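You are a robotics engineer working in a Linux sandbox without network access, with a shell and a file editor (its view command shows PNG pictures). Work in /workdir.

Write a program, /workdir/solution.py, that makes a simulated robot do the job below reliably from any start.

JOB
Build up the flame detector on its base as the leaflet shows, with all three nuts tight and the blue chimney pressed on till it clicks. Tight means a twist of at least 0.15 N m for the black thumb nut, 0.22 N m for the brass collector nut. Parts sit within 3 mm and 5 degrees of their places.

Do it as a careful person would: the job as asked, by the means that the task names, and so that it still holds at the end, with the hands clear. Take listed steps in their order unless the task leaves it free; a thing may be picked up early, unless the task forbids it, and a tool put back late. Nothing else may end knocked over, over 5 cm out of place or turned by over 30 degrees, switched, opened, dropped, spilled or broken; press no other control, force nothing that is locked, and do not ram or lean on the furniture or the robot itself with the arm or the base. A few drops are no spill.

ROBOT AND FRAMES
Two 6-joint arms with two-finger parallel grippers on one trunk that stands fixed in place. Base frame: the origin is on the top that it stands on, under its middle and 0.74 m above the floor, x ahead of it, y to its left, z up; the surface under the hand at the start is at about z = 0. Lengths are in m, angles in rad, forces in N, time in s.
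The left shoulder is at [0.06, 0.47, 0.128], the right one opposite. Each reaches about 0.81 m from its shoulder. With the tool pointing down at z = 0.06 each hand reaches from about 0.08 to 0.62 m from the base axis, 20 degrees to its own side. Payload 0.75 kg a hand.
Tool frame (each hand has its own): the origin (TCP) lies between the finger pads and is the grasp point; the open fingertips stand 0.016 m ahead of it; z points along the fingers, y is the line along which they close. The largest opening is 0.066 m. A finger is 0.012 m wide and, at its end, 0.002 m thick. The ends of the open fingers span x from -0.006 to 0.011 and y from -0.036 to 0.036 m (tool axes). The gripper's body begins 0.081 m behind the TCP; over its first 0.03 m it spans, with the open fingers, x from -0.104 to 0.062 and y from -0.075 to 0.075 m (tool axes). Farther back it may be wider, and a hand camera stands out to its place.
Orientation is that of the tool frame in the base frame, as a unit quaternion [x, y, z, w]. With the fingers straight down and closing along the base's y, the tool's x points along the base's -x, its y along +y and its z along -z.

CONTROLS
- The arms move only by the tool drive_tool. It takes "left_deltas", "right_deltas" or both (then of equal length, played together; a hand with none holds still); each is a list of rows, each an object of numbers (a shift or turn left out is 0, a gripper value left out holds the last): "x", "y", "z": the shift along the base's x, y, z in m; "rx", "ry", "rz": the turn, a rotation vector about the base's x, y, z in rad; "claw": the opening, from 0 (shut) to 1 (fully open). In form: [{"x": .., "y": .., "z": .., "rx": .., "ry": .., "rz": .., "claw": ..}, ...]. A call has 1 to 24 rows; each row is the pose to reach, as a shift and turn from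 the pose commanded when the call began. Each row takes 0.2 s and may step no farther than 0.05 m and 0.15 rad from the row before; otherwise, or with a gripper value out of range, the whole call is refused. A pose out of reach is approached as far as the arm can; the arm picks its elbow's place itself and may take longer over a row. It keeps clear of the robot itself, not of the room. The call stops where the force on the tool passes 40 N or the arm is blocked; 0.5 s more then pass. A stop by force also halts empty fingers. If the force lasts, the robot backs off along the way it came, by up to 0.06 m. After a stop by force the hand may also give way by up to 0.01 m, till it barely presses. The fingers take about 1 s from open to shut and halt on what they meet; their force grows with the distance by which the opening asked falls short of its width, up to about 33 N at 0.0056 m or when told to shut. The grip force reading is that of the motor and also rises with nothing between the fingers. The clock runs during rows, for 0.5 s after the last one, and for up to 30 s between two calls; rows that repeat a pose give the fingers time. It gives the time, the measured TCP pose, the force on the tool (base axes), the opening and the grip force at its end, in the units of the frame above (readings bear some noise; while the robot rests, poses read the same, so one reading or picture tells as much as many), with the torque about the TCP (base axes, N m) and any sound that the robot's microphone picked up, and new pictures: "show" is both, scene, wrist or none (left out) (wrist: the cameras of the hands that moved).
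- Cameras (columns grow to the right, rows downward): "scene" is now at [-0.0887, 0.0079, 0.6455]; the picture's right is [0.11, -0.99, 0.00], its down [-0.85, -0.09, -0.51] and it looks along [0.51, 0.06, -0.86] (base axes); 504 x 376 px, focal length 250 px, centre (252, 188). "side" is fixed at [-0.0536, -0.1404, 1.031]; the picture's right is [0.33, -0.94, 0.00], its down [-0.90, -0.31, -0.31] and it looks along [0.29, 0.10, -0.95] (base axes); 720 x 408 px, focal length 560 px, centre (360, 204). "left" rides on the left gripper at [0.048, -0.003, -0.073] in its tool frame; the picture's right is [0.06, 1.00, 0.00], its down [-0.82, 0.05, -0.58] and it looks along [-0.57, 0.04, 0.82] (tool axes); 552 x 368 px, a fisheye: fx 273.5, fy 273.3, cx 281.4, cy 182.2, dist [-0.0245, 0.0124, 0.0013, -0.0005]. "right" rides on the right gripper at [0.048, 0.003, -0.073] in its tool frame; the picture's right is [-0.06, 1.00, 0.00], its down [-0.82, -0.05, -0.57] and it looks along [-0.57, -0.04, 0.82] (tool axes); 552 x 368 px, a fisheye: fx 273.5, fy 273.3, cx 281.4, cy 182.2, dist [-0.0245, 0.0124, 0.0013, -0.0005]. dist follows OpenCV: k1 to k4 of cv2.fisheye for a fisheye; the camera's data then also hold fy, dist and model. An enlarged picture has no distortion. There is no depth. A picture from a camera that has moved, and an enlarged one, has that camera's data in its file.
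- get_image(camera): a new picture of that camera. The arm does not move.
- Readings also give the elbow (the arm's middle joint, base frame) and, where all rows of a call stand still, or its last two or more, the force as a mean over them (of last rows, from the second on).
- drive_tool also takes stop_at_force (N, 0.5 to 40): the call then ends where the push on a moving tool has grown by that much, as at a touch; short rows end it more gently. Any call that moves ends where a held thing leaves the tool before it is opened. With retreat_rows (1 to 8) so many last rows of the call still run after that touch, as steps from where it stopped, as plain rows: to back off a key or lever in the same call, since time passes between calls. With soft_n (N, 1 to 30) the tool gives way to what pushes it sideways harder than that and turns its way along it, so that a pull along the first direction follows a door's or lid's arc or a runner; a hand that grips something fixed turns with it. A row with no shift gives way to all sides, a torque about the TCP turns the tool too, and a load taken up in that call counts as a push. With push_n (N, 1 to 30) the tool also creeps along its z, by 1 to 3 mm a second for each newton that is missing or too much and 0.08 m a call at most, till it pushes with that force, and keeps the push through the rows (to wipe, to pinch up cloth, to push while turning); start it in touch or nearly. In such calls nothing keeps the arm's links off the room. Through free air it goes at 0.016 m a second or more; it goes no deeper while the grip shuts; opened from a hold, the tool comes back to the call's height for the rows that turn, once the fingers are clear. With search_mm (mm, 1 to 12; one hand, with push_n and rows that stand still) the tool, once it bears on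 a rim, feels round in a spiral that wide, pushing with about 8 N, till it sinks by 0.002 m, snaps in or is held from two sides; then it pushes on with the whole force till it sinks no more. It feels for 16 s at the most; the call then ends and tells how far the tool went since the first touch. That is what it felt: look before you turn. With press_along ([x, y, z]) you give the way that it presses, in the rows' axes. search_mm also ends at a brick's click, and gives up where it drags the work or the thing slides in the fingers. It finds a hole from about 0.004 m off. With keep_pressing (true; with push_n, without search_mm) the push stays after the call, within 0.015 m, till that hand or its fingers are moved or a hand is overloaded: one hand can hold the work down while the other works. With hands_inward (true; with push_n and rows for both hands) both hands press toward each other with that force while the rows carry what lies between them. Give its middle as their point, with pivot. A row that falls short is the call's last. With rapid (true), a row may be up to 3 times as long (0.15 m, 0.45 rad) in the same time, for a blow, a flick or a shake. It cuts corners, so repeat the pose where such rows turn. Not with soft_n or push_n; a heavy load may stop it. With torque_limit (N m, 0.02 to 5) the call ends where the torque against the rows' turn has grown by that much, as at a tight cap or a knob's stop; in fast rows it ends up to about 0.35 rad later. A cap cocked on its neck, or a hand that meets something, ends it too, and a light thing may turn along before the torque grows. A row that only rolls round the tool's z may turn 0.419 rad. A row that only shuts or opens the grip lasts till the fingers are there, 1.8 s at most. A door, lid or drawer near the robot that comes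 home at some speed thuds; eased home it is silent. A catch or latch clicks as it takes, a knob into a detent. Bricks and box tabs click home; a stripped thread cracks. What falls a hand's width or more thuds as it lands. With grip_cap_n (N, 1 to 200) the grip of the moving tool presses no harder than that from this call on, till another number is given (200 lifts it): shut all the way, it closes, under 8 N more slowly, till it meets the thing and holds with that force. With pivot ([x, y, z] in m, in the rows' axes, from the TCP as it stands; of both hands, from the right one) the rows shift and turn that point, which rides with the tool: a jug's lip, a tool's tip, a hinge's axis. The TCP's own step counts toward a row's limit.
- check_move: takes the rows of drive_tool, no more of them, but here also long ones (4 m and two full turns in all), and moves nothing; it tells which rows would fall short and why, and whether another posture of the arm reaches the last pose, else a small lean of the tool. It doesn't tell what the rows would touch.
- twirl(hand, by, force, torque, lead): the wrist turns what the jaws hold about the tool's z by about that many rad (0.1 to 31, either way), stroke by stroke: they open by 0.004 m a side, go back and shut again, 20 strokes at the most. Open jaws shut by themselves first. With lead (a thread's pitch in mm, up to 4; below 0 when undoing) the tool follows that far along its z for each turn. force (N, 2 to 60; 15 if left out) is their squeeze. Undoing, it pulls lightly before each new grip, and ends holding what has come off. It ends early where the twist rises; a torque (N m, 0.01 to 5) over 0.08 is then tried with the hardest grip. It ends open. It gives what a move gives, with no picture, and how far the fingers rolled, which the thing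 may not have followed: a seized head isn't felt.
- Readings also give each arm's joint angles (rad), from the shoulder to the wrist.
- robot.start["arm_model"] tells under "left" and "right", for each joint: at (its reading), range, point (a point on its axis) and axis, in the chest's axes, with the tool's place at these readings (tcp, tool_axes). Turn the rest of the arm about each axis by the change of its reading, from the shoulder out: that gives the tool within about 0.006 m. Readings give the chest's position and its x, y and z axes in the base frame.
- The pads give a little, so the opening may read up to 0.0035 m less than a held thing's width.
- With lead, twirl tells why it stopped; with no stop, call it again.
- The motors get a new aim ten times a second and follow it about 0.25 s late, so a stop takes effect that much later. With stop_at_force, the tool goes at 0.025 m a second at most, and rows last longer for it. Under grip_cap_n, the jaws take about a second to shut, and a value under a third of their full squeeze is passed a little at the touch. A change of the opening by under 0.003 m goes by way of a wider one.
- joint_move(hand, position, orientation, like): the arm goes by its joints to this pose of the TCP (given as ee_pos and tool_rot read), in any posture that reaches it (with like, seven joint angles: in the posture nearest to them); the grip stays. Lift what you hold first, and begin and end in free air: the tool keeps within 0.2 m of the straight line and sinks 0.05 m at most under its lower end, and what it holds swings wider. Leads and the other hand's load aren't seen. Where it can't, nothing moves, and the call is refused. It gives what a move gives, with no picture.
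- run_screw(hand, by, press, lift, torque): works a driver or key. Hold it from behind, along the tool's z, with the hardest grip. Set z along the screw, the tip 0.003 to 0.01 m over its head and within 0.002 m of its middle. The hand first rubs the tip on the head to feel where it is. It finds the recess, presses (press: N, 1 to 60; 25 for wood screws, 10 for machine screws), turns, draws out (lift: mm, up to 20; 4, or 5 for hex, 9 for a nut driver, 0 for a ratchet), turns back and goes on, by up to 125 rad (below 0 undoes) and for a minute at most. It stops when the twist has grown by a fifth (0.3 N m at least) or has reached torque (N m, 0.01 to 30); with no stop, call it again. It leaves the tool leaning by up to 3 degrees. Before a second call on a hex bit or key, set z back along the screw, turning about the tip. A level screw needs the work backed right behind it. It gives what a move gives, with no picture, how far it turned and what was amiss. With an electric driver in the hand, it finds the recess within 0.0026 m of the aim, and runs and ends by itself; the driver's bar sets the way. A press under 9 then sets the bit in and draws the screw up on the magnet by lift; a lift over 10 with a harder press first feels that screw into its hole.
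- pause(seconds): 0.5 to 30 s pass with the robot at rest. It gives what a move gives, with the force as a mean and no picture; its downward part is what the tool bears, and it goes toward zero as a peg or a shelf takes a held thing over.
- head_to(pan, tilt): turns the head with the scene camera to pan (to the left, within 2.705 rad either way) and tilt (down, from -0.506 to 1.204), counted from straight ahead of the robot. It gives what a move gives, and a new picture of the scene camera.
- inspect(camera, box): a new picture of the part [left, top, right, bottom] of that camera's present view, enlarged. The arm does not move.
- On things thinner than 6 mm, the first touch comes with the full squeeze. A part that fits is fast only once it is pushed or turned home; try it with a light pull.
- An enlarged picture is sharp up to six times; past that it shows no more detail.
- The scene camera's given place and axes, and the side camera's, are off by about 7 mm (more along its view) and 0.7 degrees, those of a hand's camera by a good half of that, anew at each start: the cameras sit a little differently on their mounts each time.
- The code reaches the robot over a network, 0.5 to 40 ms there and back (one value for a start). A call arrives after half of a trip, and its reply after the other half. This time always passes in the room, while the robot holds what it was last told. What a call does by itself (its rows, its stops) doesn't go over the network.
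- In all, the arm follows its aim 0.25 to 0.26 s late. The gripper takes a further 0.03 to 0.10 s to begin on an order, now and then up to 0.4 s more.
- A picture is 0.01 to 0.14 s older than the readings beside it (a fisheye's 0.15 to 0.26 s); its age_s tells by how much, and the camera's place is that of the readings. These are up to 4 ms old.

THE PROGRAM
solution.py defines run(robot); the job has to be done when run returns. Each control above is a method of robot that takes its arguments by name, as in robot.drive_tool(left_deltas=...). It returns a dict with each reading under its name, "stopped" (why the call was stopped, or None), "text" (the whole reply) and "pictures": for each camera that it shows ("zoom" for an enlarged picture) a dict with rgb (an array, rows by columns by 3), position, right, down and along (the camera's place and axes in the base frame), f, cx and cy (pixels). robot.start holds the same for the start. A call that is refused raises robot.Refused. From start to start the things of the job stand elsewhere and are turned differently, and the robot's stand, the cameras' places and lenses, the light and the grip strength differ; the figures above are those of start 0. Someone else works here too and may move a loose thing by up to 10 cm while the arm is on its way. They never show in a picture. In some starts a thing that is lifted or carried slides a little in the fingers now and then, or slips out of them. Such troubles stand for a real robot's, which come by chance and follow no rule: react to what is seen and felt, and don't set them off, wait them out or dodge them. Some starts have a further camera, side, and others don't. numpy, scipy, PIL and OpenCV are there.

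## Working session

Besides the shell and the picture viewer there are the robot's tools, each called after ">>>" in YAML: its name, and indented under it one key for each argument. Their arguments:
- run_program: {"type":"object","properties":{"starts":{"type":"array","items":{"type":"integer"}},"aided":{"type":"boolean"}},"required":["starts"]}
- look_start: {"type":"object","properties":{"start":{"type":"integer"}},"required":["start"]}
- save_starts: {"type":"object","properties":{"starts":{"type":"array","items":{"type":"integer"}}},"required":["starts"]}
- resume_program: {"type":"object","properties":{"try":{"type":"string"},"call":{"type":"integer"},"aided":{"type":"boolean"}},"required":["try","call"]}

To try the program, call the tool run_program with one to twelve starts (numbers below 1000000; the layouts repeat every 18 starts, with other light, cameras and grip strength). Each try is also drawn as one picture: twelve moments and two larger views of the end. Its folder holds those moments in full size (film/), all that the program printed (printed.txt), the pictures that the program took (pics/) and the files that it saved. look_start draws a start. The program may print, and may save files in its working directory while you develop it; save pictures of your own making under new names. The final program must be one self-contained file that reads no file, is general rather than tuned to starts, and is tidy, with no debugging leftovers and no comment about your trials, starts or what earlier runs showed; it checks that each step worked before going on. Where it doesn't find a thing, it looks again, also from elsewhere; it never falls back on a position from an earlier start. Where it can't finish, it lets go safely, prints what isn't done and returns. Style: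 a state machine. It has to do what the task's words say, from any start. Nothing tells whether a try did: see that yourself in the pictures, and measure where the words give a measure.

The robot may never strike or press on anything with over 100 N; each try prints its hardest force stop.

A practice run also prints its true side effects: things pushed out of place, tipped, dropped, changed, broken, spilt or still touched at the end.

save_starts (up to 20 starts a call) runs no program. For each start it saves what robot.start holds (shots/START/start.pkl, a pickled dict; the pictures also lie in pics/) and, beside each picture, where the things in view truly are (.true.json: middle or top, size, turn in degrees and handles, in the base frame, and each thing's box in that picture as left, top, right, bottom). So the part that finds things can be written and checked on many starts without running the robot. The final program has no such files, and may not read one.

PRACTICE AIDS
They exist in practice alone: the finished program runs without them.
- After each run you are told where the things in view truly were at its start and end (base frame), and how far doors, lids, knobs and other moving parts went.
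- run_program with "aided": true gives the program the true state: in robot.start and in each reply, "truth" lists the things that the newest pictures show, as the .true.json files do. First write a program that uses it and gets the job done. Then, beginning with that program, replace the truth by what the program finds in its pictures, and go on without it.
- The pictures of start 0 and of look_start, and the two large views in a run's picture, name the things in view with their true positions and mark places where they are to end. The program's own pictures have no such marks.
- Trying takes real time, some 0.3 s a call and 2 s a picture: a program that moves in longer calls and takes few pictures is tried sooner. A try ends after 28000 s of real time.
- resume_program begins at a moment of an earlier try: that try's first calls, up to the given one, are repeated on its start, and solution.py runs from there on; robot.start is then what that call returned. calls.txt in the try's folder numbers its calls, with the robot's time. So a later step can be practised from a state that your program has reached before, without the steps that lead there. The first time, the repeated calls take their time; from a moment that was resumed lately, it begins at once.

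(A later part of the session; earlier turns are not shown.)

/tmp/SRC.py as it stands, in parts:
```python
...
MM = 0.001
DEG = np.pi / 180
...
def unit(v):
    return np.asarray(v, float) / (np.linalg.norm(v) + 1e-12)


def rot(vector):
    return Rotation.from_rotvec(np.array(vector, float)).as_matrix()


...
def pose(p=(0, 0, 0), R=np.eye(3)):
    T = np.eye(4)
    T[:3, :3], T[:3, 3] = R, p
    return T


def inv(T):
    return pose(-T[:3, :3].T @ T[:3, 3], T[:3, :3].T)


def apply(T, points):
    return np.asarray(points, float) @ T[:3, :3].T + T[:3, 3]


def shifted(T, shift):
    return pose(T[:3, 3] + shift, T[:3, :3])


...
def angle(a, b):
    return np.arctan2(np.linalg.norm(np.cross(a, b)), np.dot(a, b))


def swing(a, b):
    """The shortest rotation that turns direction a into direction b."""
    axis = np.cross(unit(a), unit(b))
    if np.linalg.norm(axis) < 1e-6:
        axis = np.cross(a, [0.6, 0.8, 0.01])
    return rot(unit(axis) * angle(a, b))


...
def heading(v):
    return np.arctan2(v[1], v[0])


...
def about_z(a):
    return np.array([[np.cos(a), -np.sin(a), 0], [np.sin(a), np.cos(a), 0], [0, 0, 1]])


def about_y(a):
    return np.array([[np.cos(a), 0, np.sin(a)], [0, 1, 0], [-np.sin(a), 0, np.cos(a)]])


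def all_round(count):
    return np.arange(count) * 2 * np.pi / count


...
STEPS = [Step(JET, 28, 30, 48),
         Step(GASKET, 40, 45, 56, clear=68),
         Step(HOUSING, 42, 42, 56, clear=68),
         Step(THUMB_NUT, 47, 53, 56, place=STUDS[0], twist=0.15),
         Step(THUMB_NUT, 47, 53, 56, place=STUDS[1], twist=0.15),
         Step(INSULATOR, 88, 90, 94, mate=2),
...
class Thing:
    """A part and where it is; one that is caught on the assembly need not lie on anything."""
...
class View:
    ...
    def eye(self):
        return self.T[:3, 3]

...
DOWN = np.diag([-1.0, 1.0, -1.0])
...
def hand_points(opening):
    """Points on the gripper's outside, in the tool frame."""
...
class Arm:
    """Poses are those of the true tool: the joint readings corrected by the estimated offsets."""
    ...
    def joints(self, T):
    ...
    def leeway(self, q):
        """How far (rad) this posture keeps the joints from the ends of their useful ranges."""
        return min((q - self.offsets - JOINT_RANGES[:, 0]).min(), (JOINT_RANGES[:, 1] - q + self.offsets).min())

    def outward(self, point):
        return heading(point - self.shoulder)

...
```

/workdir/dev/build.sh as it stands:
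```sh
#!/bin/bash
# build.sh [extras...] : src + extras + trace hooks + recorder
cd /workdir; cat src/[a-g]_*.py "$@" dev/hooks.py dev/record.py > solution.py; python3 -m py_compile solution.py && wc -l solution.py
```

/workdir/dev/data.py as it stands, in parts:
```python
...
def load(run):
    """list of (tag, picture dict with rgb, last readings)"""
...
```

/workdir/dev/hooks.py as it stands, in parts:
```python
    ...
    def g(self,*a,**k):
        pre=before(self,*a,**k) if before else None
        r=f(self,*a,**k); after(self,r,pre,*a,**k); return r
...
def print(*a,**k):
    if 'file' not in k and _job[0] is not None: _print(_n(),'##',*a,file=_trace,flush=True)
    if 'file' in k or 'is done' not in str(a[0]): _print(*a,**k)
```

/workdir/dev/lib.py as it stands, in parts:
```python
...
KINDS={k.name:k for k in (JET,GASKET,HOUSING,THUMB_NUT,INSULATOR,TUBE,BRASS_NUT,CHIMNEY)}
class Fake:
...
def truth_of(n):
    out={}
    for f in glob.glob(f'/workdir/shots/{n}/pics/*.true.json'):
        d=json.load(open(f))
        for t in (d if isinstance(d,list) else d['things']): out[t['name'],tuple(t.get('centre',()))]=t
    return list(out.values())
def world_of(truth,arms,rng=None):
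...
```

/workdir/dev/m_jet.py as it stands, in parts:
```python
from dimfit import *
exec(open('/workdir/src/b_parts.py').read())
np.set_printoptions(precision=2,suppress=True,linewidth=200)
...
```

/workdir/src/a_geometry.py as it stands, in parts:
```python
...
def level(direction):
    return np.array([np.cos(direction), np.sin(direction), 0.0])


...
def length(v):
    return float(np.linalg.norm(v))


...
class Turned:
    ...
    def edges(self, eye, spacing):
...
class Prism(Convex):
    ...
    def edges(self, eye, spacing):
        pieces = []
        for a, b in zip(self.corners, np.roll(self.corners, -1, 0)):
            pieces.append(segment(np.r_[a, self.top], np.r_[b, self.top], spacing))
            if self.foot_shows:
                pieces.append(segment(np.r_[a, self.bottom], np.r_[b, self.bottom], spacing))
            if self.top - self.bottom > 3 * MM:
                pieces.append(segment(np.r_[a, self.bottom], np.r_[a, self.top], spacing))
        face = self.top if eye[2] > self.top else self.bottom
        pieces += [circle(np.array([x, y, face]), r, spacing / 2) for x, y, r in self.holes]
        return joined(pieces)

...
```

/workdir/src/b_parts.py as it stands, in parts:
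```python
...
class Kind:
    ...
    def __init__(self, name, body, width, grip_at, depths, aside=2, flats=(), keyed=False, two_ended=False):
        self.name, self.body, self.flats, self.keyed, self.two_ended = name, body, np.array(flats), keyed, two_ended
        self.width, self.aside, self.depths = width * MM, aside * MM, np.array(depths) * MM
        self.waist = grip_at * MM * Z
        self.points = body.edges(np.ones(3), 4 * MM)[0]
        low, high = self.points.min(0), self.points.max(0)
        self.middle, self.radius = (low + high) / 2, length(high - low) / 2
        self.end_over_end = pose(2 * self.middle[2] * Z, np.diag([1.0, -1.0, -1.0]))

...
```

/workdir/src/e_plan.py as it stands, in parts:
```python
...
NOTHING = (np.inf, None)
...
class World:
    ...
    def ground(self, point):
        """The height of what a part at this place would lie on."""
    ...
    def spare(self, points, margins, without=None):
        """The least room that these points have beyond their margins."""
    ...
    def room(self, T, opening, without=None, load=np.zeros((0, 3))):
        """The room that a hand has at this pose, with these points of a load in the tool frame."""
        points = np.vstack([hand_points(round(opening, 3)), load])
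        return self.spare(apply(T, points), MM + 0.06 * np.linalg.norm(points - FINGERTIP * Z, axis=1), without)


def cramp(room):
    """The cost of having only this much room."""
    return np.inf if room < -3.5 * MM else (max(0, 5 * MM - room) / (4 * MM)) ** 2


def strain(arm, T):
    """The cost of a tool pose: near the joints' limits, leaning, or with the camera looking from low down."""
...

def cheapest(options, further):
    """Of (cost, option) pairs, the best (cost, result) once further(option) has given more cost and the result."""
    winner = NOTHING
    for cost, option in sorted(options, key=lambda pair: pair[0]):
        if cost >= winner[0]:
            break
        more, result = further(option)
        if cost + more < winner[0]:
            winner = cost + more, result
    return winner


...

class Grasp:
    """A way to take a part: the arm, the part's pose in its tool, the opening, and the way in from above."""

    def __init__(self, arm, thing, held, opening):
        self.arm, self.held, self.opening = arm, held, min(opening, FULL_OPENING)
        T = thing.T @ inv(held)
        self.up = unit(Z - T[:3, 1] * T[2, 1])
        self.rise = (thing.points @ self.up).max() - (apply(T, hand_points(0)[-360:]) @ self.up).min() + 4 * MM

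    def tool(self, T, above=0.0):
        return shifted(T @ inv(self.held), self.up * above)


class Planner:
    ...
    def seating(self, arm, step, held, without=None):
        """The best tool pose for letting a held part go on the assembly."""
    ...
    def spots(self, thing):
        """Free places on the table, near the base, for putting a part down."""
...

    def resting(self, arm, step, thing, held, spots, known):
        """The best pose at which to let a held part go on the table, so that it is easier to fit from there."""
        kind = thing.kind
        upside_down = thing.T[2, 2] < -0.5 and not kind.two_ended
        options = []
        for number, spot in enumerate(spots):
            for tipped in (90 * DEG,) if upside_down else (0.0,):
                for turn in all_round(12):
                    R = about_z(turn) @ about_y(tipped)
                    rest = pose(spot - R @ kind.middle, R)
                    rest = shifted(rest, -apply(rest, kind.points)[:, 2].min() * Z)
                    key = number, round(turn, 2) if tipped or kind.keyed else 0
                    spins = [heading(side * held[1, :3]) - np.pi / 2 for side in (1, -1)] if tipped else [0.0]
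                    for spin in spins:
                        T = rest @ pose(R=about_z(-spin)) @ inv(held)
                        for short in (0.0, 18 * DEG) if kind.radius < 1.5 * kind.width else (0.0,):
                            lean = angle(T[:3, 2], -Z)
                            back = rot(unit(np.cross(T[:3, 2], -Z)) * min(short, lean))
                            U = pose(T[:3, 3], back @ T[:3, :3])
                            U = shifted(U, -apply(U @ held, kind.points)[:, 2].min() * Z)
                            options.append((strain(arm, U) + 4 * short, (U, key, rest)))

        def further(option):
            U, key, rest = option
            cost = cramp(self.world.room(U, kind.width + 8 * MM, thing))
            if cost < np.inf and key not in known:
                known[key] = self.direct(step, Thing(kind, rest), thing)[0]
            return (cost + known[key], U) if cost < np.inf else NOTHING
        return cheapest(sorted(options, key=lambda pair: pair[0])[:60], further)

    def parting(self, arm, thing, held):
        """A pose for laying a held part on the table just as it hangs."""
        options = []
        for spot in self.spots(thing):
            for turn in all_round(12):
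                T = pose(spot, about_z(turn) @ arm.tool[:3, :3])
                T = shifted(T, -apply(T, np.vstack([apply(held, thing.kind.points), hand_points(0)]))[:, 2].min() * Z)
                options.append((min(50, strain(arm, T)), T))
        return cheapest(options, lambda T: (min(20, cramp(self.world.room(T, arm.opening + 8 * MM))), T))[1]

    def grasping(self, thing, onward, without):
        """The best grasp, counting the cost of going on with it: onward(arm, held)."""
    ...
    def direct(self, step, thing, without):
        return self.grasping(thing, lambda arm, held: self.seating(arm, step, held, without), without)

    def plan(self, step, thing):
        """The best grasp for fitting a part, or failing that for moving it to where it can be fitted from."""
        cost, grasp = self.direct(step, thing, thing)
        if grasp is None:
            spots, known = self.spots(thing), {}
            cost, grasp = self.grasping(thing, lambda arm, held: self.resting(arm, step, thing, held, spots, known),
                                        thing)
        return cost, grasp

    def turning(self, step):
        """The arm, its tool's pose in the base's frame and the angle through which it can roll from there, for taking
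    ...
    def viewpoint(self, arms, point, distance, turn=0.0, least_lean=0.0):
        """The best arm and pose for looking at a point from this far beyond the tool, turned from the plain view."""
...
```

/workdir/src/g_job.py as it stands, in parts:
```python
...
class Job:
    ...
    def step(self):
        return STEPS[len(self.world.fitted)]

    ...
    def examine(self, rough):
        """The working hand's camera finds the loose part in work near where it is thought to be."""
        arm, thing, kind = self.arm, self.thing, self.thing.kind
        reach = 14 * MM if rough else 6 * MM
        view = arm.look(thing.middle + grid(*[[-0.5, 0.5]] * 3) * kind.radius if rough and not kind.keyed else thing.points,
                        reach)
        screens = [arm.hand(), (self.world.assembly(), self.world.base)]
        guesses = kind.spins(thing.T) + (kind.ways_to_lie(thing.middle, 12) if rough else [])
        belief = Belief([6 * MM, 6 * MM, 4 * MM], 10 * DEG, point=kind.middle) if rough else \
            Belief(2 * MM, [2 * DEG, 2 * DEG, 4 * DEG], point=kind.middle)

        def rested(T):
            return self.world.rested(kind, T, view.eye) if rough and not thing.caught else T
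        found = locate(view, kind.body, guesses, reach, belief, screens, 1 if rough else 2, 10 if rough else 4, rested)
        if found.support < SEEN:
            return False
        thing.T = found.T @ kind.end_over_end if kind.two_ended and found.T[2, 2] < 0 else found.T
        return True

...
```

```bash
cd /workdir; python3 - <<'E'
s=open('src/e_plan.py').read()
a=s.index('    def resting(self'); b=s.index('    def parting(self')
s=s[:a]+'''    def resting(self, arm, step, thing, held, spots, known):
        """The best pose at which to let a held part go on the table, so that it is easier to fit from there."""
        options = []
        for cost, T, rest in layings(thing.kind, held):
            for number, spot in enumerate(spots):
                for turn in all_round(12):
                    there = pose(spot * [1, 1, 0], about_z(turn))
                    key = number, turn if thing.kind.keyed or rest[2, 2] < 0.5 else None
                    options.append((cost + strain(arm, there @ T), (there @ T, key, there @ rest)))

        def further(option):
            T, key, rest = option
            cost = cramp(self.world.room(T, thing.kind.width + 8 * MM, thing))
            if cost < np.inf and key not in known:
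                laid = Thing(thing.kind, rest)
                known[key] = (self.direct(step, laid, thing) if rest[2, 2] > 0.5 else
                              self.grasping(laid, nearly_from_the_top, thing))[0]
            return (cost + known[key], T) if cost < np.inf else NOTHING
        return cheapest(options, further, patience=25)

'''+s[b:]
s=s.replace('''def cheapest(options, further):
    """Of (cost, option) pairs, the best (cost, result) once further(option) has given more cost and the result."""
    winner = NOTHING
    for cost, option in sorted(options, key=lambda pair: pair[0]):
        if cost >= winner[0]:
            break
''','''def cheapest(options, further, patience=np.inf):
    """Of (cost, option) pairs, the best (cost, result) once further(option) has given more cost and the result."""
    winner = NOTHING
    for tried, (cost, option) in enumerate(sorted(options, key=lambda pair: pair[0])):
        if cost >= winner[0] or (tried > patience and winner is not NOTHING):
            break
''')
s=s.replace('''class Grasp:
''','''def on_table(kind, R):
    """The pose of a part that is turned so and touches the table, with its middle over the origin."""
    T = pose(-R @ kind.middle, R)
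    return shifted(T, -apply(T, kind.points)[:, 2].min() * Z)


def layings(kind, held):
    """Ways to lay a held part on the table, upright or on its side, as (cost, tool pose, the part's pose at rest).
    A squat part may be let go short of that pose and falls the rest of the way."""
    rests = [(0, np.eye(3))]
    if not kind.keyed and not kind.two_ended:
        rests += [(8, about_y(np.pi / 2) @ about_z(side * np.pi / 2 - heading(held[1, :3]))) for side in (1, -1)]
    for cost, R in rests:
        pointing = R @ held[2, :3]
        for short in np.array([0, 15, 28] if kind.radius < kind.width else [0]) * DEG:
            T = on_table(kind, rot(unit(np.cross(pointing, -Z)) * min(short, angle(pointing, -Z))) @ R) @ inv(held)
            if apply(T, hand_points(round(kind.width + 8 * MM, 3)))[:, 2].min() > -MM:
                yield cost + 4 * short, T, on_table(kind, R)


def nearly_from_the_top(arm, held):
    return (0, None) if angle(held[:3, 2], -Z) < 62 * DEG else NOTHING


class Grasp:
''')
s=s.replace('''        cost, grasp = self.direct(step, thing, thing)
        if grasp is None:
''','''        cost, grasp = self.direct(step, thing, thing)
        if thing.kind.two_ended and thing.T[2, 2] < 0.3:
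            turned = Thing(thing.kind, thing.T @ thing.kind.end_over_end)
            if self.direct(step, turned, thing)[0] < cost:
                thing.T, (cost, grasp) = turned.T, self.direct(step, turned, thing)
        if grasp is None:
''')
open('src/e_plan.py','w').write(s)
s=open('src/g_job.py').read()
s=s.replace("kind.two_ended and found.T[2, 2] < 0 else","kind.two_ended and found.T[2, 2] < -0.3 else")
open('src/g_job.py','w').write(s)
E
cat > dev/t_lying.py <<'E'
exec(open('/workdir/dev/lib.py').read())
n=4; rng=np.random.default_rng(int(sys.argv[1]))
r=Fake(n); arms=[Arm(r,s) for s in('left','right')]
for i,tilt in ((0,80),(0,100),(1,180),(2,105),(3,90),(3,180),(5,90),(6,101),(6,79),(8,90),(8,180),(9,95),(9,180)):
    w=world_of(truth_of(n),arms,rng); P=Planner(w,arms); step=STEPS[i]; k=step.kind
    w.fitted=[Thing(st.kind,st.seat) for st in STEPS[:i]]; w.loose=[t for t in w.loose if t.kind in [s.kind for s in STEPS[i+1:]] and t.kind is not k]
    t=Thing(k,np.eye(4)); w.loose.append(t)
    while True:
        p=np.array([rng.uniform(0.1,0.38),rng.uniform(-0.35,0.35),0]); t.T=pose(p,about_z(rng.uniform(0,6.3)))@on_table(k,about_y(tilt*DEG)); t.T=shifted(t.T,w.ground(p)*Z)
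        if w.spare(t.points+MM*Z,np.zeros(len(t.points)),t)>0 and w.ground(p)<0.012: break
    if k.two_ended and t.T[2,2]<-0.3: t.T=t.T@k.end_over_end
    s='%-20s %3d at %s:'%(k.name,tilt,(p[:2]/MM).round())
    for hop in range(4):
        t0=time.process_time(); c,g=P.plan(step,t)
        if g is None: s+=' NONE (%.0fs)'%(time.process_time()-t0); break
        s+=' [%.1f %s lean %.0f/%.0f %.0fs'%(c,g.arm.side[0],angle(g.held[:3,2],-Z)/DEG,angle(g.tool(t.T)[:3,2],-Z)/DEG,time.process_time()-t0)
        if P.seating(g.arm,step,g.held,t)[1] is not None: s+=' seat]'; break
        c,T=P.resting(g.arm,step,t,g.held,P.spots(t),{}); U=T@g.held; tl=angle(U[:3,2],Z)/DEG; s+=' -> tilt %.0f tool %.0f]'%(tl,angle(T[:3,2],-Z)/DEG)
        m=apply(U,k.middle); R=about_z(heading(U[:3,2]))@about_y(np.pi/2) if tl>45 else swing(U[:3,2],Z)@U[:3,:3]
        t.T=pose(m*[1,1,0])@on_table(k,R)
    print(s,flush=True)
E
(timeout 560 python3 dev/t_lying.py 1 > /tmp/p1.txt 2>&1 &) ; timeout 560 python3 dev/t_lying.py 2 > /tmp/p2.txt 2>&1; sleep 10; cat /tmp/p1.txt /tmp/p2.txt
```

```text
flame jet             80 at [ 366. -249.]: [15.8 r lean 90/10 31s -> tilt 90 tool 0] [8.6 r lean 60/30 1s seat]
flame jet            100 at [219. 229.]: [10.8 l lean 60/40 0s seat]
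red gasket           180 at [108. 177.]: NONE (1s)
detector housing     105 at [132.  86.]: [11.9 r lean 75/30 0s seat]
black thumb nut       90 at [ 357. -322.]: [10.9 r lean 60/33 0s seat]
black thumb nut      180 at [117.  99.]: [18.0 l lean 150/30 5s -> tilt 118 tool 32] [5.9 r lean 60/30 1s seat]
white insulator       90 at [173. 238.]: [8.0 l lean 48/42 1s seat]
collector tube       101 at [ 311. -246.]: [12.9 r lean 90/11 0s seat]
collector tube        79 at [ 320. -216.]: [4.4 r lean 60/19 0s seat]
brass collector nut   90 at [123. 249.]: [6.5 l lean 60/30 0s seat]
brass collector nut  180 at [ 232. -158.]: [14.8 r lean 150/30 6s -> tilt 118 tool 32] [4.2 l lean 48/42 0s seat]
blue chimney          95 at [302. 235.]: [6.6 l lean 60/35 0s seat]
blue chimney         180 at [279. 214.]: NONE (3s)
flame jet             80 at [184. 220.]: [6.3 l lean 48/32 1s seat]
flame jet            100 at [ 304. -218.]: [16.0 r lean 90/10 26s -> tilt 90 tool 0] [8.6 l lean 60/30 1s seat]
red gasket           180 at [ 210. -219.]: NONE (1s)
detector housing     105 at [359. -20.]: [10.4 r lean 75/30 0s seat]
black thumb nut       90 at [ 129. -209.]: [5.9 r lean 48/42 0s seat]
black thumb nut      180 at [338. 101.]: [18.9 l lean 150/30 3s -> tilt 118 tool 32] [5.9 r lean 60/30 0s seat]
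white insulator       90 at [266. 253.]: NONE (0s)
collector tube       101 at [334. -80.]: [11.5 r lean 90/11 0s seat]
collector tube        79 at [ 148. -223.]: [4.1 r lean 48/31 0s seat]
brass collector nut   90 at [106. 233.]: [4.2 l lean 48/42 0s seat]
brass collector nut  180 at [362. 175.]: [15.9 l lean 150/30 4s -> tilt 118 tool 32] [4.2 r lean 48/42 0s seat]
blue chimney          95 at [183. 299.]: [8.2 l lean 60/35 0s seat]
blue chimney         180 at [ 183. -343.]: [19.5 r lean 130/50 2s -> tilt 90 tool 40] [5.4 l lean 60/30 1s seat]
```

```bash
cd /workdir; python3 - <<'E'
s=open('src/a_geometry.py').read()
s=s.replace("            if self.foot_shows:\n","            if self.foot_shows or eye[2] < self.bottom:\n")
open('src/a_geometry.py','w').write(s)
s=open('src/b_parts.py').read()
s=s.replace("body.edges(np.ones(3), 4 * MM)[0]","body.edges(-np.ones(3), 4 * MM)[0]")
open('src/b_parts.py','w').write(s)
s=open('src/e_plan.py').read()
s=s.replace('''                                        thing)
        return cost, grasp
''','''                                        thing)
        if grasp is None:
            cost, grasp = self.grasping(thing, lambda arm, held: (30, None), thing)
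        return cost, grasp
''')
open('src/e_plan.py','w').write(s)
E
python3 - <<'E'
exec(open('/workdir/dev/lib.py').read())
for k in KINDS.values(): print(k.name,k.middle/MM,k.radius/MM,len(k.points))
for n in (0,1,3,6):
    r=Fake(n); arms=[Arm(r,s) for s in('left','right')]; w=world_of(truth_of(n),arms,np.random.default_rng(0)); P=Planner(w,arms)
    for a in arms:
        towards=a.outward(w.base[:3,3])
        post = pose([*(w.base[:3, 3] - 0.28 * level(towards))[:2], 0.16], about_z(towards) @ about_y(-0.4) @ DOWN)
        cam=post@a.mount; d=apply(inv(cam),w.base[:3,3]+0.06*Z)
        print(n,a.side,'post',post[:3,3]/MM,'q',a.joints(post),'lee %.2f'%a.leeway(a.joints(post)),'offaxis %.0f'%(angle(d,Z)/DEG),'dist',round(length(d),2), [round(P.viewpoint([a],apply(w.base,0.04*Z),d_,t_,l_)[0],1) for t_,l_,d_ in ((0, 0.4, 0.11), (0.9, 0.1, 0.08), (0, 0, 0.08), (-0.9, 0.1, 0.08))])
E
dev/build.sh dev/aided.py
```

```text
flame jet [ 0.   0.  20.4] 20.925350654170646 66
red gasket [0. 0. 1.] 62.40192304729078 209
detector housing [ 0.  0. 26.] 67.59437846448475 341
black thumb nut [-0.1  0.   7. ] 16.840254219292113 73
white insulator [0. 0. 6.] 16.136954752124595 108
collector tube [ 0.   0.  32.8] 35.34045441783918 107
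brass collector nut [-0.1  0.  17. ] 31.627236652342216 145
blue chimney [-0.  0. 14.] 21.901092865347735 112
0 left post [134.8 312.9 160. ] q [-1.1 -0.7  2.3 -0.   1.1  0. ] lee 0.41 offaxis 10 dist 0.38 [np.float64(0.3), np.float64(0.1), np.float64(0.0), np.float64(0.1)]
0 right post [ 158.3 -202.8  160. ] q [ 1.2 -0.3  2.1  0.   0.9 -0. ] lee 0.64 offaxis 10 dist 0.38 [np.float64(0.3), np.float64(0.1), np.float64(0.1), np.float64(0.1)]
1 left post [154.9 221.5 160. ] q [-1.2 -0.3  2.2 -0.   0.9  0. ] lee 0.59 offaxis 10 dist 0.38 [np.float64(0.3), np.float64(0.1), np.float64(0.1), np.float64(0.1)]
1 right post [ 139.3 -295.   160. ] q [ 1.1 -0.6  2.3 -0.   1.1  0. ] lee 0.44 offaxis 10 dist 0.38 [np.float64(0.3), np.float64(0.1), np.float64(0.0), np.float64(0.1)]
3 left post [120.8 277.  160. ] q [-1.3 -0.6  2.3  0.   1.  -0. ] lee 0.46 offaxis 10 dist 0.38 [np.float64(0.3), np.float64(0.1), np.float64(0.0), np.float64(0.1)]
3 right post [ 124. -258.  160.] q [ 1.3 -0.5  2.3 -0.   1.   0. ] lee 0.49 offaxis 10 dist 0.38 [np.float64(0.3), np.float64(0.1), np.float64(0.0), np.float64(0.1)]
6 left post [145.7 267.8 160. ] q [-1.2 -0.5  2.3  0.   1.  -0. ] lee 0.49 offaxis 10 dist 0.38 [np.float64(0.3), np.float64(0.1), np.float64(0.0), np.float64(0.1)]
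6 right post [ 149.6 -249.4  160. ] q [ 1.2 -0.5  2.2 -0.   1.  -0. ] lee 0.53 offaxis 10 dist 0.38 [np.float64(0.3), np.float64(0.1), np.float64(0.0), np.float64(0.1)]
1801 solution.py
```

>>> run_program:
  starts: [3,11]
  aided: true

```text
start 3: the program ran to its end; ended at 87 s after 172 calls; force stops 0; side effects: none; picture: runs/010_start3/film.png
truly, at the start (base frame, m): flame jet middle [0.32, 0.282, 0.02], turned -34.0 degrees; red gasket middle [0.174, 0.313, 0.019], turned -90.0 degrees; detector housing middle [0.1, 0.109, 0.026], turned 99.0 degrees; white insulator middle [0.01, -0.218, 0.006], turned 75.0 degrees; collector tube middle [0.319, -0.142, 0.033], turned 85.0 degrees; white insulator middle [0.323, -0.313, 0.006], turned 161.0 degrees; black thumb nut middle [0.251, -0.231, 0.017], turned 49.0 degrees; black thumb nut middle [0.275, -0.361, 0.007], turned -82.0 degrees; brass collector nut middle [0.16, -0.265, 0.027], turned -33.0 degrees; blue chimney middle [0.171, -0.378, 0.014], turned 84.0 degrees; detector leaflet middle [0.463, -0.191, 0.133], turned -87.0 degrees; detector base middle [0.205, 0.01, 0.03], turned -90.0 degrees; collector board middle [0.21, -0.24, 0.016], turned -90.0 degrees; teal t-shirt middle [0.508, 0.191, 0.054]; housing board middle [0.21, 0.275, 0.013], turned -90.0 degrees; white laundry tub middle [0.51, 0.18, 0.038], turned -90.0 degrees
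truly, at the end (base frame, m): flame jet middle [0.32, 0.282, 0.02], turned -34.0 degrees; red gasket middle [0.174, 0.313, 0.019], turned -90.0 degrees; detector housing middle [0.1, 0.109, 0.026], turned 99.0 degrees; white insulator middle [0.01, -0.218, 0.006], turned 75.0 degrees; collector tube middle [0.319, -0.142, 0.033], turned 85.0 degrees; white insulator middle [0.323, -0.313, 0.006], turned 161.0 degrees; black thumb nut middle [0.251, -0.231, 0.017], turned 49.0 degrees; black thumb nut middle [0.275, -0.361, 0.007], turned -82.0 degrees; brass collector nut middle [0.16, -0.265, 0.027], turned -33.0 degrees; blue chimney middle [0.171, -0.378, 0.014], turned 84.0 degrees; housing board middle [0.21, 0.275, 0.013], turned -90.0 degrees; collector board middle [0.21, -0.24, 0.016], turned -90.0 degrees; detector leaflet middle [0.463, -0.191, 0.133], turned -87.0 degrees; teal t-shirt middle [0.508, 0.191, 0.054]; white laundry tub middle [0.51, 0.18, 0.038], turned -90.0 degrees
Step 1: the base is not to be seen.
Step 1: the base is not to be seen.
Step 1: the base is not to be seen.
Step 1: the base is not to be seen.
Step 1: the base is not to be seen.
Step 1: the base is not to be seen.
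Step 1: the base is not to be seen.
Step 1: the base is not to be seen.
Step 1: the base is not to be seen.
Step 1: the base is not to be seen.
Step 1: the base is not to be seen.
Step 1: the base is not to be seen.
Step 1: the base is not to be seen.
Not done: flame jet, red gasket, detector housing, black thumb nut, black thumb nut, white insulator, collector tube, white insulator, brass collector nut, blue chimney
calls 173 wall 160 cpu 2

start 11: the program ran to its end; ended at 3287 s after 1969 calls; force stops 1, the hardest at 41 N; side effects: none; picture: runs/010_start11/film.png
truly, at the start (base frame, m): flame jet middle [0.37, -0.036, 0.02], turned 54.0 degrees; red gasket middle [0.237, 0.353, 0.019], turned -93.0 degrees; detector housing middle [0.123, 0.329, 0.026], turned -92.0 degrees; white insulator middle [0.308, -0.2, 0.016], turned 97.0 degrees; collector tube middle [0.332, 0.066, 0.033], turned -129.0 degrees; white insulator middle [0.114, -0.316, 0.006], turned -164.0 degrees; black thumb nut middle [0.267, -0.348, 0.007], turned 117.0 degrees; black thumb nut middle [0.138, -0.098, 0.007], turned -28.0 degrees; brass collector nut middle [0.226, -0.061, 0.017], turned 44.0 degrees; blue chimney middle [0.265, -0.26, 0.024], turned 18.0 degrees; detector base middle [0.255, 0.06, 0.03], turned -90.0 degrees; detector leaflet middle [0.522, -0.163, 0.133], turned -100.0 degrees; collector board middle [0.26, -0.19, 0.016], turned -90.0 degrees; housing board middle [0.27, 0.313, 0.013], turned -93.0 degrees; teal t-shirt middle [0.558, 0.241, 0.054]; white laundry tub middle [0.56, 0.23, 0.038], turned -90.0 degrees
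truly, at the end (base frame, m): flame jet middle [0.226, 0.047, 0.052], turned 77.0 degrees; red gasket middle [0.178, 0.095, 0.001], turned -97.0 degrees; detector housing middle [0.224, 0.048, 0.07], turned -108.0 degrees; white insulator middle [0.225, 0.048, 0.098], turned 41.0 degrees; collector tube middle [0.225, 0.048, 0.098], turned -143.0 degrees; white insulator middle [0.225, 0.048, 0.112], turned -54.0 degrees; black thumb nut middle [0.218, -0.001, 0.057], turned -37.0 degrees; black thumb nut middle [0.249, 0.09, 0.057], turned 137.0 degrees; brass collector nut middle [0.226, 0.048, 0.105], turned 75.0 degrees; blue chimney middle [0.226, 0.048, 0.136], turned 39.0 degrees; housing board middle [0.27, 0.313, 0.013], turned -93.0 degrees; collector board middle [0.26, -0.192, 0.016], turned -90.0 degrees; detector leaflet middle [0.522, -0.163, 0.133], turned -100.0 degrees; teal t-shirt middle [0.558, 0.241, 0.054]; white laundry tub middle [0.56, 0.23, 0.038], turned -90.0 degrees
Step 2: the part slipped out of the fingers.
Step 2: the part slipped out of the fingers.
Step 2: the fingers missed the red gasket.
Step 2: the fingers missed the red gasket.
Step 2: the fingers missed the red gasket.
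Step 2: the fingers missed the red gasket.
Step 4: the black thumb nut is no longer where it was.
Step 4: the black thumb nut is no longer where it was.
Step 4: the black thumb nut is no longer where it was.
Step 9: the brass collector nut has come off its thread.
Not done: blue chimney
calls 1970 wall 5738 cpu 351
```

```bash
cd /workdir; cd runs/010_start11; wc trace.txt; cut -c1-230 trace.txt | sed -n 1,120p
```

```text
  838 18684 86377 trace.txt
0 == SURVEY 0 left t 0.0
14 == CALIBRATE 0 left t 11.4
24 offsets [ 0.5  0.1 -0.2  0.2  1.6 -0.8] [-0.  0. -0. -0.  0. -0.] base [254.4  60.9] -0.0
35 offsets [ 0.4  0.1 -0.3  0.2  1.6 -0.8] [ 0.5  0.2 -0.6 -0.9  0.3 -1.9] base [254.2  60.5] -0.1
35 == CHOOSE 0 right t 60.2
35 plan 0.9 right lean 12 tool [0.02, 0.21, -0.98] open 25 cpu 0.5
37 exam flame jet 0.54 mid [371.2 -33.4  16.6] tilt 1 moved [ 1.2  2.6 -3.4] err [ 1.2  2.6 -3.4] tilt 0
37 == PICK 0 right t 65.1
37 plan 0.9 right lean 12 tool [0.18, 0.06, -0.98] open 25 cpu 0.4
39 exam flame jet 0.57 mid [370.2 -35.1  20.8] tilt 0 moved [-1.  -1.7  4.2] err [0.2 0.9 0.8] tilt 0
40   settle calls 1 miss [0.1 0.  1.8] [ 0.3 -0.3  0. ]
41   push [  0.1  -0.2 -21.3] went [ -1.2  -1.1 -21.5] F [-0.2  0.1  2.9] w 25.6 [] TRUE [115.  -96.   -4.4] yaw 54 tilt 0 base [255.  60.] -90
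43 == CARRY 0 right t 80.4
44 in hand 0.58 held [-0.8 -0.3 12.2] axis [-12.2   0.2] change [-0.9 -0.4  0.9] [0.2 0.7 0. ] w 8.9
44 == INSERT 0 right t 80.4
49 obs [0.77, 0.61, (0.73, 0.59)] p [ 3.7  2.9 74.8] tilt 2.9 change [ 0.6  0.1 -2. ] [ 0.1 -0.7 -0.2] TRUE [ 4.   2.  74.6] yaw 105 tilt 3 base [255.  60.] -90
57   settle calls 8 miss [ 0.1 -0.1  0.1] [-0.   0.  -0.1]
57   settle calls 0 miss [ 0.1 -0.1  0.1] [-0.   0.  -0.1]
58   push [ -0.1  -0.2 -22.9] went [ -0.1   0.5 -23.1] F [ 0.5 -0.1  6.2] w 8.9 [] TRUE [ 0.   0.  27.6] yaw 105 tilt 1 base [255.  60.] -90
62 obs [0.73, 0.59, (0.46, 0.57)] p [-0.1  0.  28.1] tilt 0.6 change [ 0.1  0.  -0.1] [-0.1 -0.1 -0.2] TRUE [ 0.   0.  27.6] yaw 105 tilt 1 base [255.  60.] -90
65 == CHECK 0 right t 116.0
69 placed [0.75, 0.58] 0.48 p [ 0.1  0.6 27.8] tilt 1.0 TRUE [ 0.   0.  27.6] yaw 105 tilt 0 base [255.  60.] -90
69 ## Step 1 is done: the flame jet is in its place.
69 == CHOOSE 1 right t 116.0
69 plan 1.2 left lean 0 tool [0.0, 0.0, -1.0] open 61 cpu 0.1
72 exam red gasket 0.92 mid [233.6 354.2  19.5] tilt 0 moved [-3.4  1.2  0.5] err [-3.4  1.2  0.5] tilt 0
72 == PICK 1 left t 126.7
72 plan 1.2 left lean 0 tool [-0.0, 0.0, -1.0] open 61 cpu 0.1
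74 exam red gasket 0.88 mid [233.5 354.   19.4] tilt 0 moved [-0.1 -0.2 -0.1] err [-3.5  1.   0.4] tilt 0
75   settle calls 1 miss [-0.  -0.3  0.6] [ 0.4 -0.4 -0.1]
76   push [-0.   0.  -5.4] went [ 0.6 -0.4 -4.7] F [ 0.  -0.2  2.2] w 61.2 [] TRUE [-18. 293.  14.] yaw -93 tilt 0 base [255.  60.] -90
78 STOPPED drive_tool stopped in row 4 (left hand): the held thing left the tool; the commanded pose is now the measured one
78 ## Step 2: the part slipped out of the fingers.
78 == RECOVER 1 left t 140.0
80 == SURVEY 1 left t 142.7
93 == CHOOSE 1 left t 154.0
93 plan 1.2 left lean 0 tool [0.0, 0.0, -1.0] open 61 cpu 0.1
95 exam red gasket 0.93 mid [228.6 357.4  19.1] tilt 0 moved [-3.4  0.4  0.1] err [-3.4  0.4  0.1] tilt 0
95 == PICK 1 left t 158.2
95 plan 1.8 left lean 0 tool [-0.01, 0.0, -1.0] open 61 cpu 0.2
97 exam red gasket 0.88 mid [228.7 357.5  19.1] tilt 0 moved [ 0.1  0.  -0. ] err [-3.3  0.5  0.1] tilt 0
100   settle calls 3 miss [-0.6  2.3  0.2] [-0.1 -0.2 -0.2]
101   push [-0.   0.  -5.8] went [ 0.   0.3 -5.7] F [ 0.2 -0.6  2.7] w 61.1 [] TRUE [-23. 297.  14.] yaw -93 tilt 0 base [255.  60.] -90
103 == CARRY 1 left t 174.8
104 in hand 0.82 held [ 2.6  0.1 13.4] axis [ 0.2 -0.2] change [-1.3  0.1 -1.6] [-0.2 -0.1  0.2] w 44.8
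104 == INSERT 1 left t 174.8
109 obs [0.61] p [ 2.  -2.  82.4] tilt 0.9 change [ 0.2 -0.   0. ] [ 0.2 -0.1 -0. ] TRUE [ 2. -2. 82.] yaw -90 tilt 1 base [255.  60.] -90
115   settle calls 6 miss [-0.2 -0.3  1. ] [ 0.   0.2 -0.1]
117 obs [0.51] p [-0.8 -2.3 57.7] tilt 1.9 change [-0.2  0.  -0.1] [ 0.   0.2 -0. ] TRUE [ 0.  0. 57.] yaw -90 tilt 0 base [255.  60.] -90
123   settle calls 6 miss [ 0.2 -0.5 -0.9] [-0.1  0.2  0.4]
124   push [ -0.3  -0.3 -16.9] went [-0.1 -0.  -3.6] F [ 1.9 -4.1  3.8] w 44.8 ['stopped in row 7 (left hand): the force on the tool changed by as much as was asked; the c'] TRUE [ 1.  3. 56.] yaw -91 tilt 1 base [255.  60.] -90
125   push [ -0.2  -0.2 -13.3] went [-0.   0.4  0. ] F [-0.6 -0.1  2.2] w 44.8 ['stopped in row 9 (left hand): the force on the tool changed by as much as was asked; the c'] TRUE [ 1.  4. 56.] yaw -91 tilt 1 base [255.  60.] -90
127 obs [0.5] p [-0.9 -1.3 57.3] tilt 0.3 change [-0.1 -0.  -0.1] [ 0.1  0.8 -0.1] TRUE [ 1.  4. 56.] yaw -91 tilt 1 base [255.  60.] -90
130 obs [0.58] p [-3.6  1.7 74.3] tilt 3.1 change [-0.3  0.  -0. ] [0.  0.1 0. ] TRUE [-1.  7. 75.] yaw -91 tilt 3 base [255.  61.] -90
136   settle calls 6 miss [ 0.   0.7 -0.5] [-0.1  0.1  0. ]
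138 obs [0.52] p [ 0.  -1.1 61.2] tilt 0.3 change [-0.1 -0.   0. ] [-0.1  0.2 -0.1] TRUE [ 2.  4. 60.] yaw -90 tilt 1 base [255.  61.] -90
144   settle calls 6 miss [-0.6  0.3 -0.1] [-0.2  0.   0.2]
145   push [ -0.2  -0.2 -16.1] went [ 0.5 -0.8 -1.9] F [ 2.3 -3.5  3.3] w 44.8 ['stopped in row 7 (left hand): the force on the tool changed by as much as was asked; the c'] TRUE [ 3.  2. 56.] yaw -90 tilt 1 base [255.  63.] -90
146   push [ -0.2  -0.2 -14.2] went [-0.1  0.8  0.1] F [-0.6  1.1  0.5] w 44.8 ['stopped in row 7 (left hand): the force on the tool changed by as much as was asked; the c'] TRUE [ 3.  2. 56.] yaw -90 tilt 1 base [255.  63.] -90
148 obs [0.51] p [ 0.8 -2.4 57.6] tilt 0.5 change [-0.6  0.1 -0. ] [-0.2  0.6 -0.2] TRUE [ 3.  2. 56.] yaw -90 tilt 1 base [255.  63.] -90
151 obs [0.61] p [-3.8 -7.3 76.5] tilt 1.9 change [ 0.  -0.1 -0.1] [ 0. -0.  0.] TRUE [ 0.  4. 74.] yaw -91 tilt 2 base [255.  63.] -90
156 STOPPED drive_tool stopped in row 11 (left hand): the held thing left the tool; the commanded pose is now the measured one
156 ## Step 2: the part slipped out of the fingers.
156 == RECOVER 1 left t 280.7
158 == CHECK 1 left t 283.3
160 placed [0.46, 0.62] 0.36 p [-0.8 -0.5 39.5] tilt 6.6 TRUE [-4. 23. 62.] yaw -103 tilt 90 base [255.  63.] -90
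160 == PICK 1 left t 283.3
160 plan 1.9 left lean 0 tool [0.12, 0.0, -0.99] open 61 cpu 0.2
162 exam red gasket 0.62 mid [252.4  69.   52.3] tilt 2 moved [-0.4  3.4  2.8] err [  1.4 -17.  -14.7] tilt 90
163   settle calls 1 miss [-0.3 -0.8 -1.1] [-0.3  0.   0. ]
164   push [ 0.8  0.  -7. ] went [ 0.9  0.2 -6.3] F [ 0.4 -0.3  2.1] w 61.5 [] TRUE [-4. 23. 62.] yaw -103 tilt 90 base [255.  63.] -90
165 ## Step 2: the fingers missed the red gasket.
165 == RECOVER 1 left t 297.0
167 == CHECK 1 left t 299.4
169 placed [0.52, 0.55] 0.41 p [-2.   0.7 40.8] tilt 6.6 TRUE [-1. 27. 62.] yaw -105 tilt 87 base [255.  62.] -90
169 == PICK 1 left t 299.4
169 plan 3.3 left lean 0 tool [0.12, 0.0, -0.99] open 61 cpu 0.4
171 exam red gasket 0.59 mid [252.6  65.3  51.4] tilt 7 moved [0.5 3.1 3.4] err [ -1.4 -23.7 -15.6] tilt 87
172   settle calls 1 miss [ 0.1 -0.6 -0.6] [ 0.3 -0.   0.1]
173   push [ 0.8 -0.  -6.7] went [ 2.  -0.4 -7. ] F [ 0.9 -1.6  1.4] w 60.5 [] TRUE [-1. 27. 62.] yaw -105 tilt 87 base [255.  62.] -90
174 ## Step 2: the fingers missed the red gasket.
174 == RECOVER 1 left t 314.1
176 == CHECK 1 left t 316.8
178 placed [0.61, 0.55] 0.31 p [-1.7  1.5 43.1] tilt 1.0 TRUE [-7. 28. 62.] yaw -92 tilt 90 base [255.  62.] -90
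178 == PICK 1 left t 316.8
178 plan 2.4 left lean 0 tool [-0.01, -0.0, -1.0] open 61 cpu 0.7
180 exam red gasket 0.66 mid [254.4  68.9  53. ] tilt 0 moved [1.9 4.3 1. ] err [  6.4 -21.1 -14. ] tilt 90
181   settle calls 1 miss [-0.5  0.3 -1.1] [-0.1 -0.2  0.2]
182   push [ -0.1   0.  -10.1] went [ -0.3   0.8 -12.3] F [ 0.6 -0.2  2.8] w 61.2 [] TRUE [-7. 28. 62.] yaw -92 tilt 90 base [255.  62.] -90
183 ## Step 2: the fingers missed the red gasket.
183 == RECOVER 1 left t 332.7
185 == CHECK 1 left t 335.4
187 placed [0.61, 0.54] 0.34 p [-1.1 -1.2 40. ] tilt 6.6 TRUE [-8. 28. 62.] yaw -96 tilt 94 base [255.  62.] -90
187 == PICK 1 left t 335.4
187 plan 3.7 left lean 0 tool [0.11, 0.03, -0.99] open 61 cpu 0.5
189 exam red gasket 0.60 mid [252.7  64.3  51.8] tilt 6 moved [-1.6  3.1  3.9] err [ 66.7 -31.7  43.8] tilt 162
190   settle calls 1 miss [-0.2  0.7 -0.2] [-0.1  0.   0.1]
191   push [  1.2   0.  -10.6] went [ 0.7  1.3 -8.7] F [ 0.7 -1.1  2.2] w 61.2 [] TRUE [-69.  34.   3.] yaw -93 tilt 162 base [255.  62.] -90
192 ## Step 2: the fingers missed the red gasket.
192 == RECOVER 1 left t 346.9
194 == CHECK 1 left t 349.5
196 placed [0.64, 0.56] 0.36 p [ 1.3 -1.6 39.5] tilt 0.8 TRUE [-69.  34.   3.] yaw -93 tilt 162 base [255.  62.] -90
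196 ## Step 2 is done: the red gasket is in its place.
196 == CHOOSE 2 left t 349.5
196 plan 0.3 left lean 12 tool [-0.1, 0.18, -0.98] open 45 cpu 0.1
198 exam detector housing 0.73 mid [121.9 328.6  26.7] tilt 1 moved [-1.1 -0.4  0.7] err [-1.1 -0.4  0.7] tilt 0
198 == PICK 2 left t 355.4
198 plan 0.3 left lean 12 tool [-0.13, 0.15, -0.98] open 45 cpu 0.2
200 exam detector housing 0.65 mid [121.7 328.7  26.6] tilt 0 moved [-0.2  0.2 -0.2] err [-1.3 -0.3  0.6] tilt 0
201   settle calls 1 miss [-0.3 -0.9  0.9] [-0.1 -0.3  0. ]
202   push [  0.1   0.1 -21.8] went [  1.6  -0.5 -23.1] F [ 0.5 -0.1  2.7] w 44.9 [] TRUE [-132.  267.   -4.] yaw -92 tilt 0 base [255.  62.] -90
204 == CARRY 2 left t 371.3
205 in hand 0.54 held [3.1 0.7 6.8] axis [15.5  1.2] change [-2.7 -0.2 -0.7] [ 1.1 -3.6  0.4] w 28.5
205 == INSERT 2 left t 371.3
209 obs [0.49] p [ 11.4 -12.8  80.8] tilt 23.6 change [-12.6   0.1  -4.3] [ -0.7 -22.3  -0.8] TRUE [ 3. -6. 76.] yaw -93 tilt 23 base [255.  62.] -90
218   settle calls 9 miss [  7.4  -2.3 -34.6] [ 2.8  3.3 -0.5]
220 obs [0.5] p [-7.1  2.5 93.5] tilt 4.3 change [-0.4  0.4 -0.6] [ 0.1 -0.7 -0.8] TRUE [-10.   4.  91.] yaw -90 tilt 4 base [255.  62.] -90
229   settle calls 9 miss [ 11.   -8.7 -60.8] [ 3.9  4.4 -0.3]
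230   push [  0.2  -0.5 -79.9] went [ -1.    0.1 -51.3] F [-1.8  3.9 -3. ] w 28.5 ['stopped in row 19 (left hand): the force on the tool changed by as much as was asked; the '] TRUE [-15.  10.  66.] yaw -90 tilt 6 base [255.  62.]
231   push [  0.1  -0.2 -28.5] went [-0.2  0.2  0. ] F [-1.2  2.5 -1.2] w 28.5 ['stopped in row 5 (left hand): the force on the tool changed by as much as was asked; the c'] TRUE [-15.  10.  66.] yaw -90 tilt 6 base [255.  62.] -9
```

```bash
cd /workdir; python3 - <<'E'
import pickle
L=pickle.load(open('runs/010_start3/log.pkl','rb'))
for n,k,r in L[:8]: print(n,str(k)[:60],[t['name'] for t in r.get('truth') or []])
E
```

```text
start {} ['flame jet', 'red gasket', 'detector housing', 'white insulator', 'collector tube', 'white insulator', 'black thumb nut', 'black thumb nut', 'brass collector nut', 'blue chimney', 'detector leaflet', 'detector base', 'collector board', 'teal t-shirt', 'housing board', 'white laundry tub']
drive_tool {'left_deltas': [{'x': -5.551115123125783e-17, 'y': -5.55111 ['flame jet', 'red gasket', 'detector housing', 'white insulator', 'collector tube', 'white insulator', 'black thumb nut', 'black thumb nut', 'brass collector nut', 'blue chimney', 'detector leaflet', 'detector base', 'collector board', 'teal t-shirt', 'housing board', 'white laundry tub']
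drive_tool {'left_deltas': [{'x': -0.0013000000000000789, 'y': 0.027600 ['flame jet', 'red gasket', 'detector housing', 'white insulator', 'collector tube', 'white insulator', 'black thumb nut', 'black thumb nut', 'brass collector nut', 'blue chimney', 'detector leaflet', 'collector board', 'housing board', 'detector base', 'teal t-shirt', 'white laundry tub']
drive_tool {'right_deltas': [{'x': 0.0, 'y': 0.0, 'z': 0.01500000000000 ['flame jet', 'red gasket', 'detector housing', 'white insulator', 'collector tube', 'white insulator', 'black thumb nut', 'black thumb nut', 'brass collector nut', 'blue chimney', 'housing board', 'collector board', 'detector leaflet', 'teal t-shirt', 'white laundry tub']
get_image {'camera': 'scene'} ['flame jet', 'red gasket', 'detector housing', 'white insulator', 'collector tube', 'white insulator', 'black thumb nut', 'black thumb nut', 'brass collector nut', 'blue chimney', 'housing board', 'collector board', 'detector leaflet', 'teal t-shirt', 'white laundry tub']
get_image {'camera': 'scene'} ['flame jet', 'red gasket', 'detector housing', 'white insulator', 'collector tube', 'white insulator', 'black thumb nut', 'black thumb nut', 'brass collector nut', 'blue chimney', 'housing board', 'collector board', 'detector leaflet', 'teal t-shirt', 'white laundry tub']
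inspect {'camera': 'scene', 'box': [69, 107, 195, 201]} ['flame jet', 'red gasket', 'detector housing', 'white insulator', 'collector tube', 'white insulator', 'black thumb nut', 'black thumb nut', 'brass collector nut', 'blue chimney', 'housing board', 'collector board', 'detector leaflet', 'teal t-shirt', 'white laundry tub']
inspect {'camera': 'scene', 'box': [142, 107, 268, 201]} ['flame jet', 'red gasket', 'detector housing', 'white insulator', 'collector tube', 'white insulator', 'black thumb nut', 'black thumb nut', 'brass collector nut', 'blue chimney', 'housing board', 'collector board', 'detector leaflet', 'teal t-shirt', 'white laundry tub']
```

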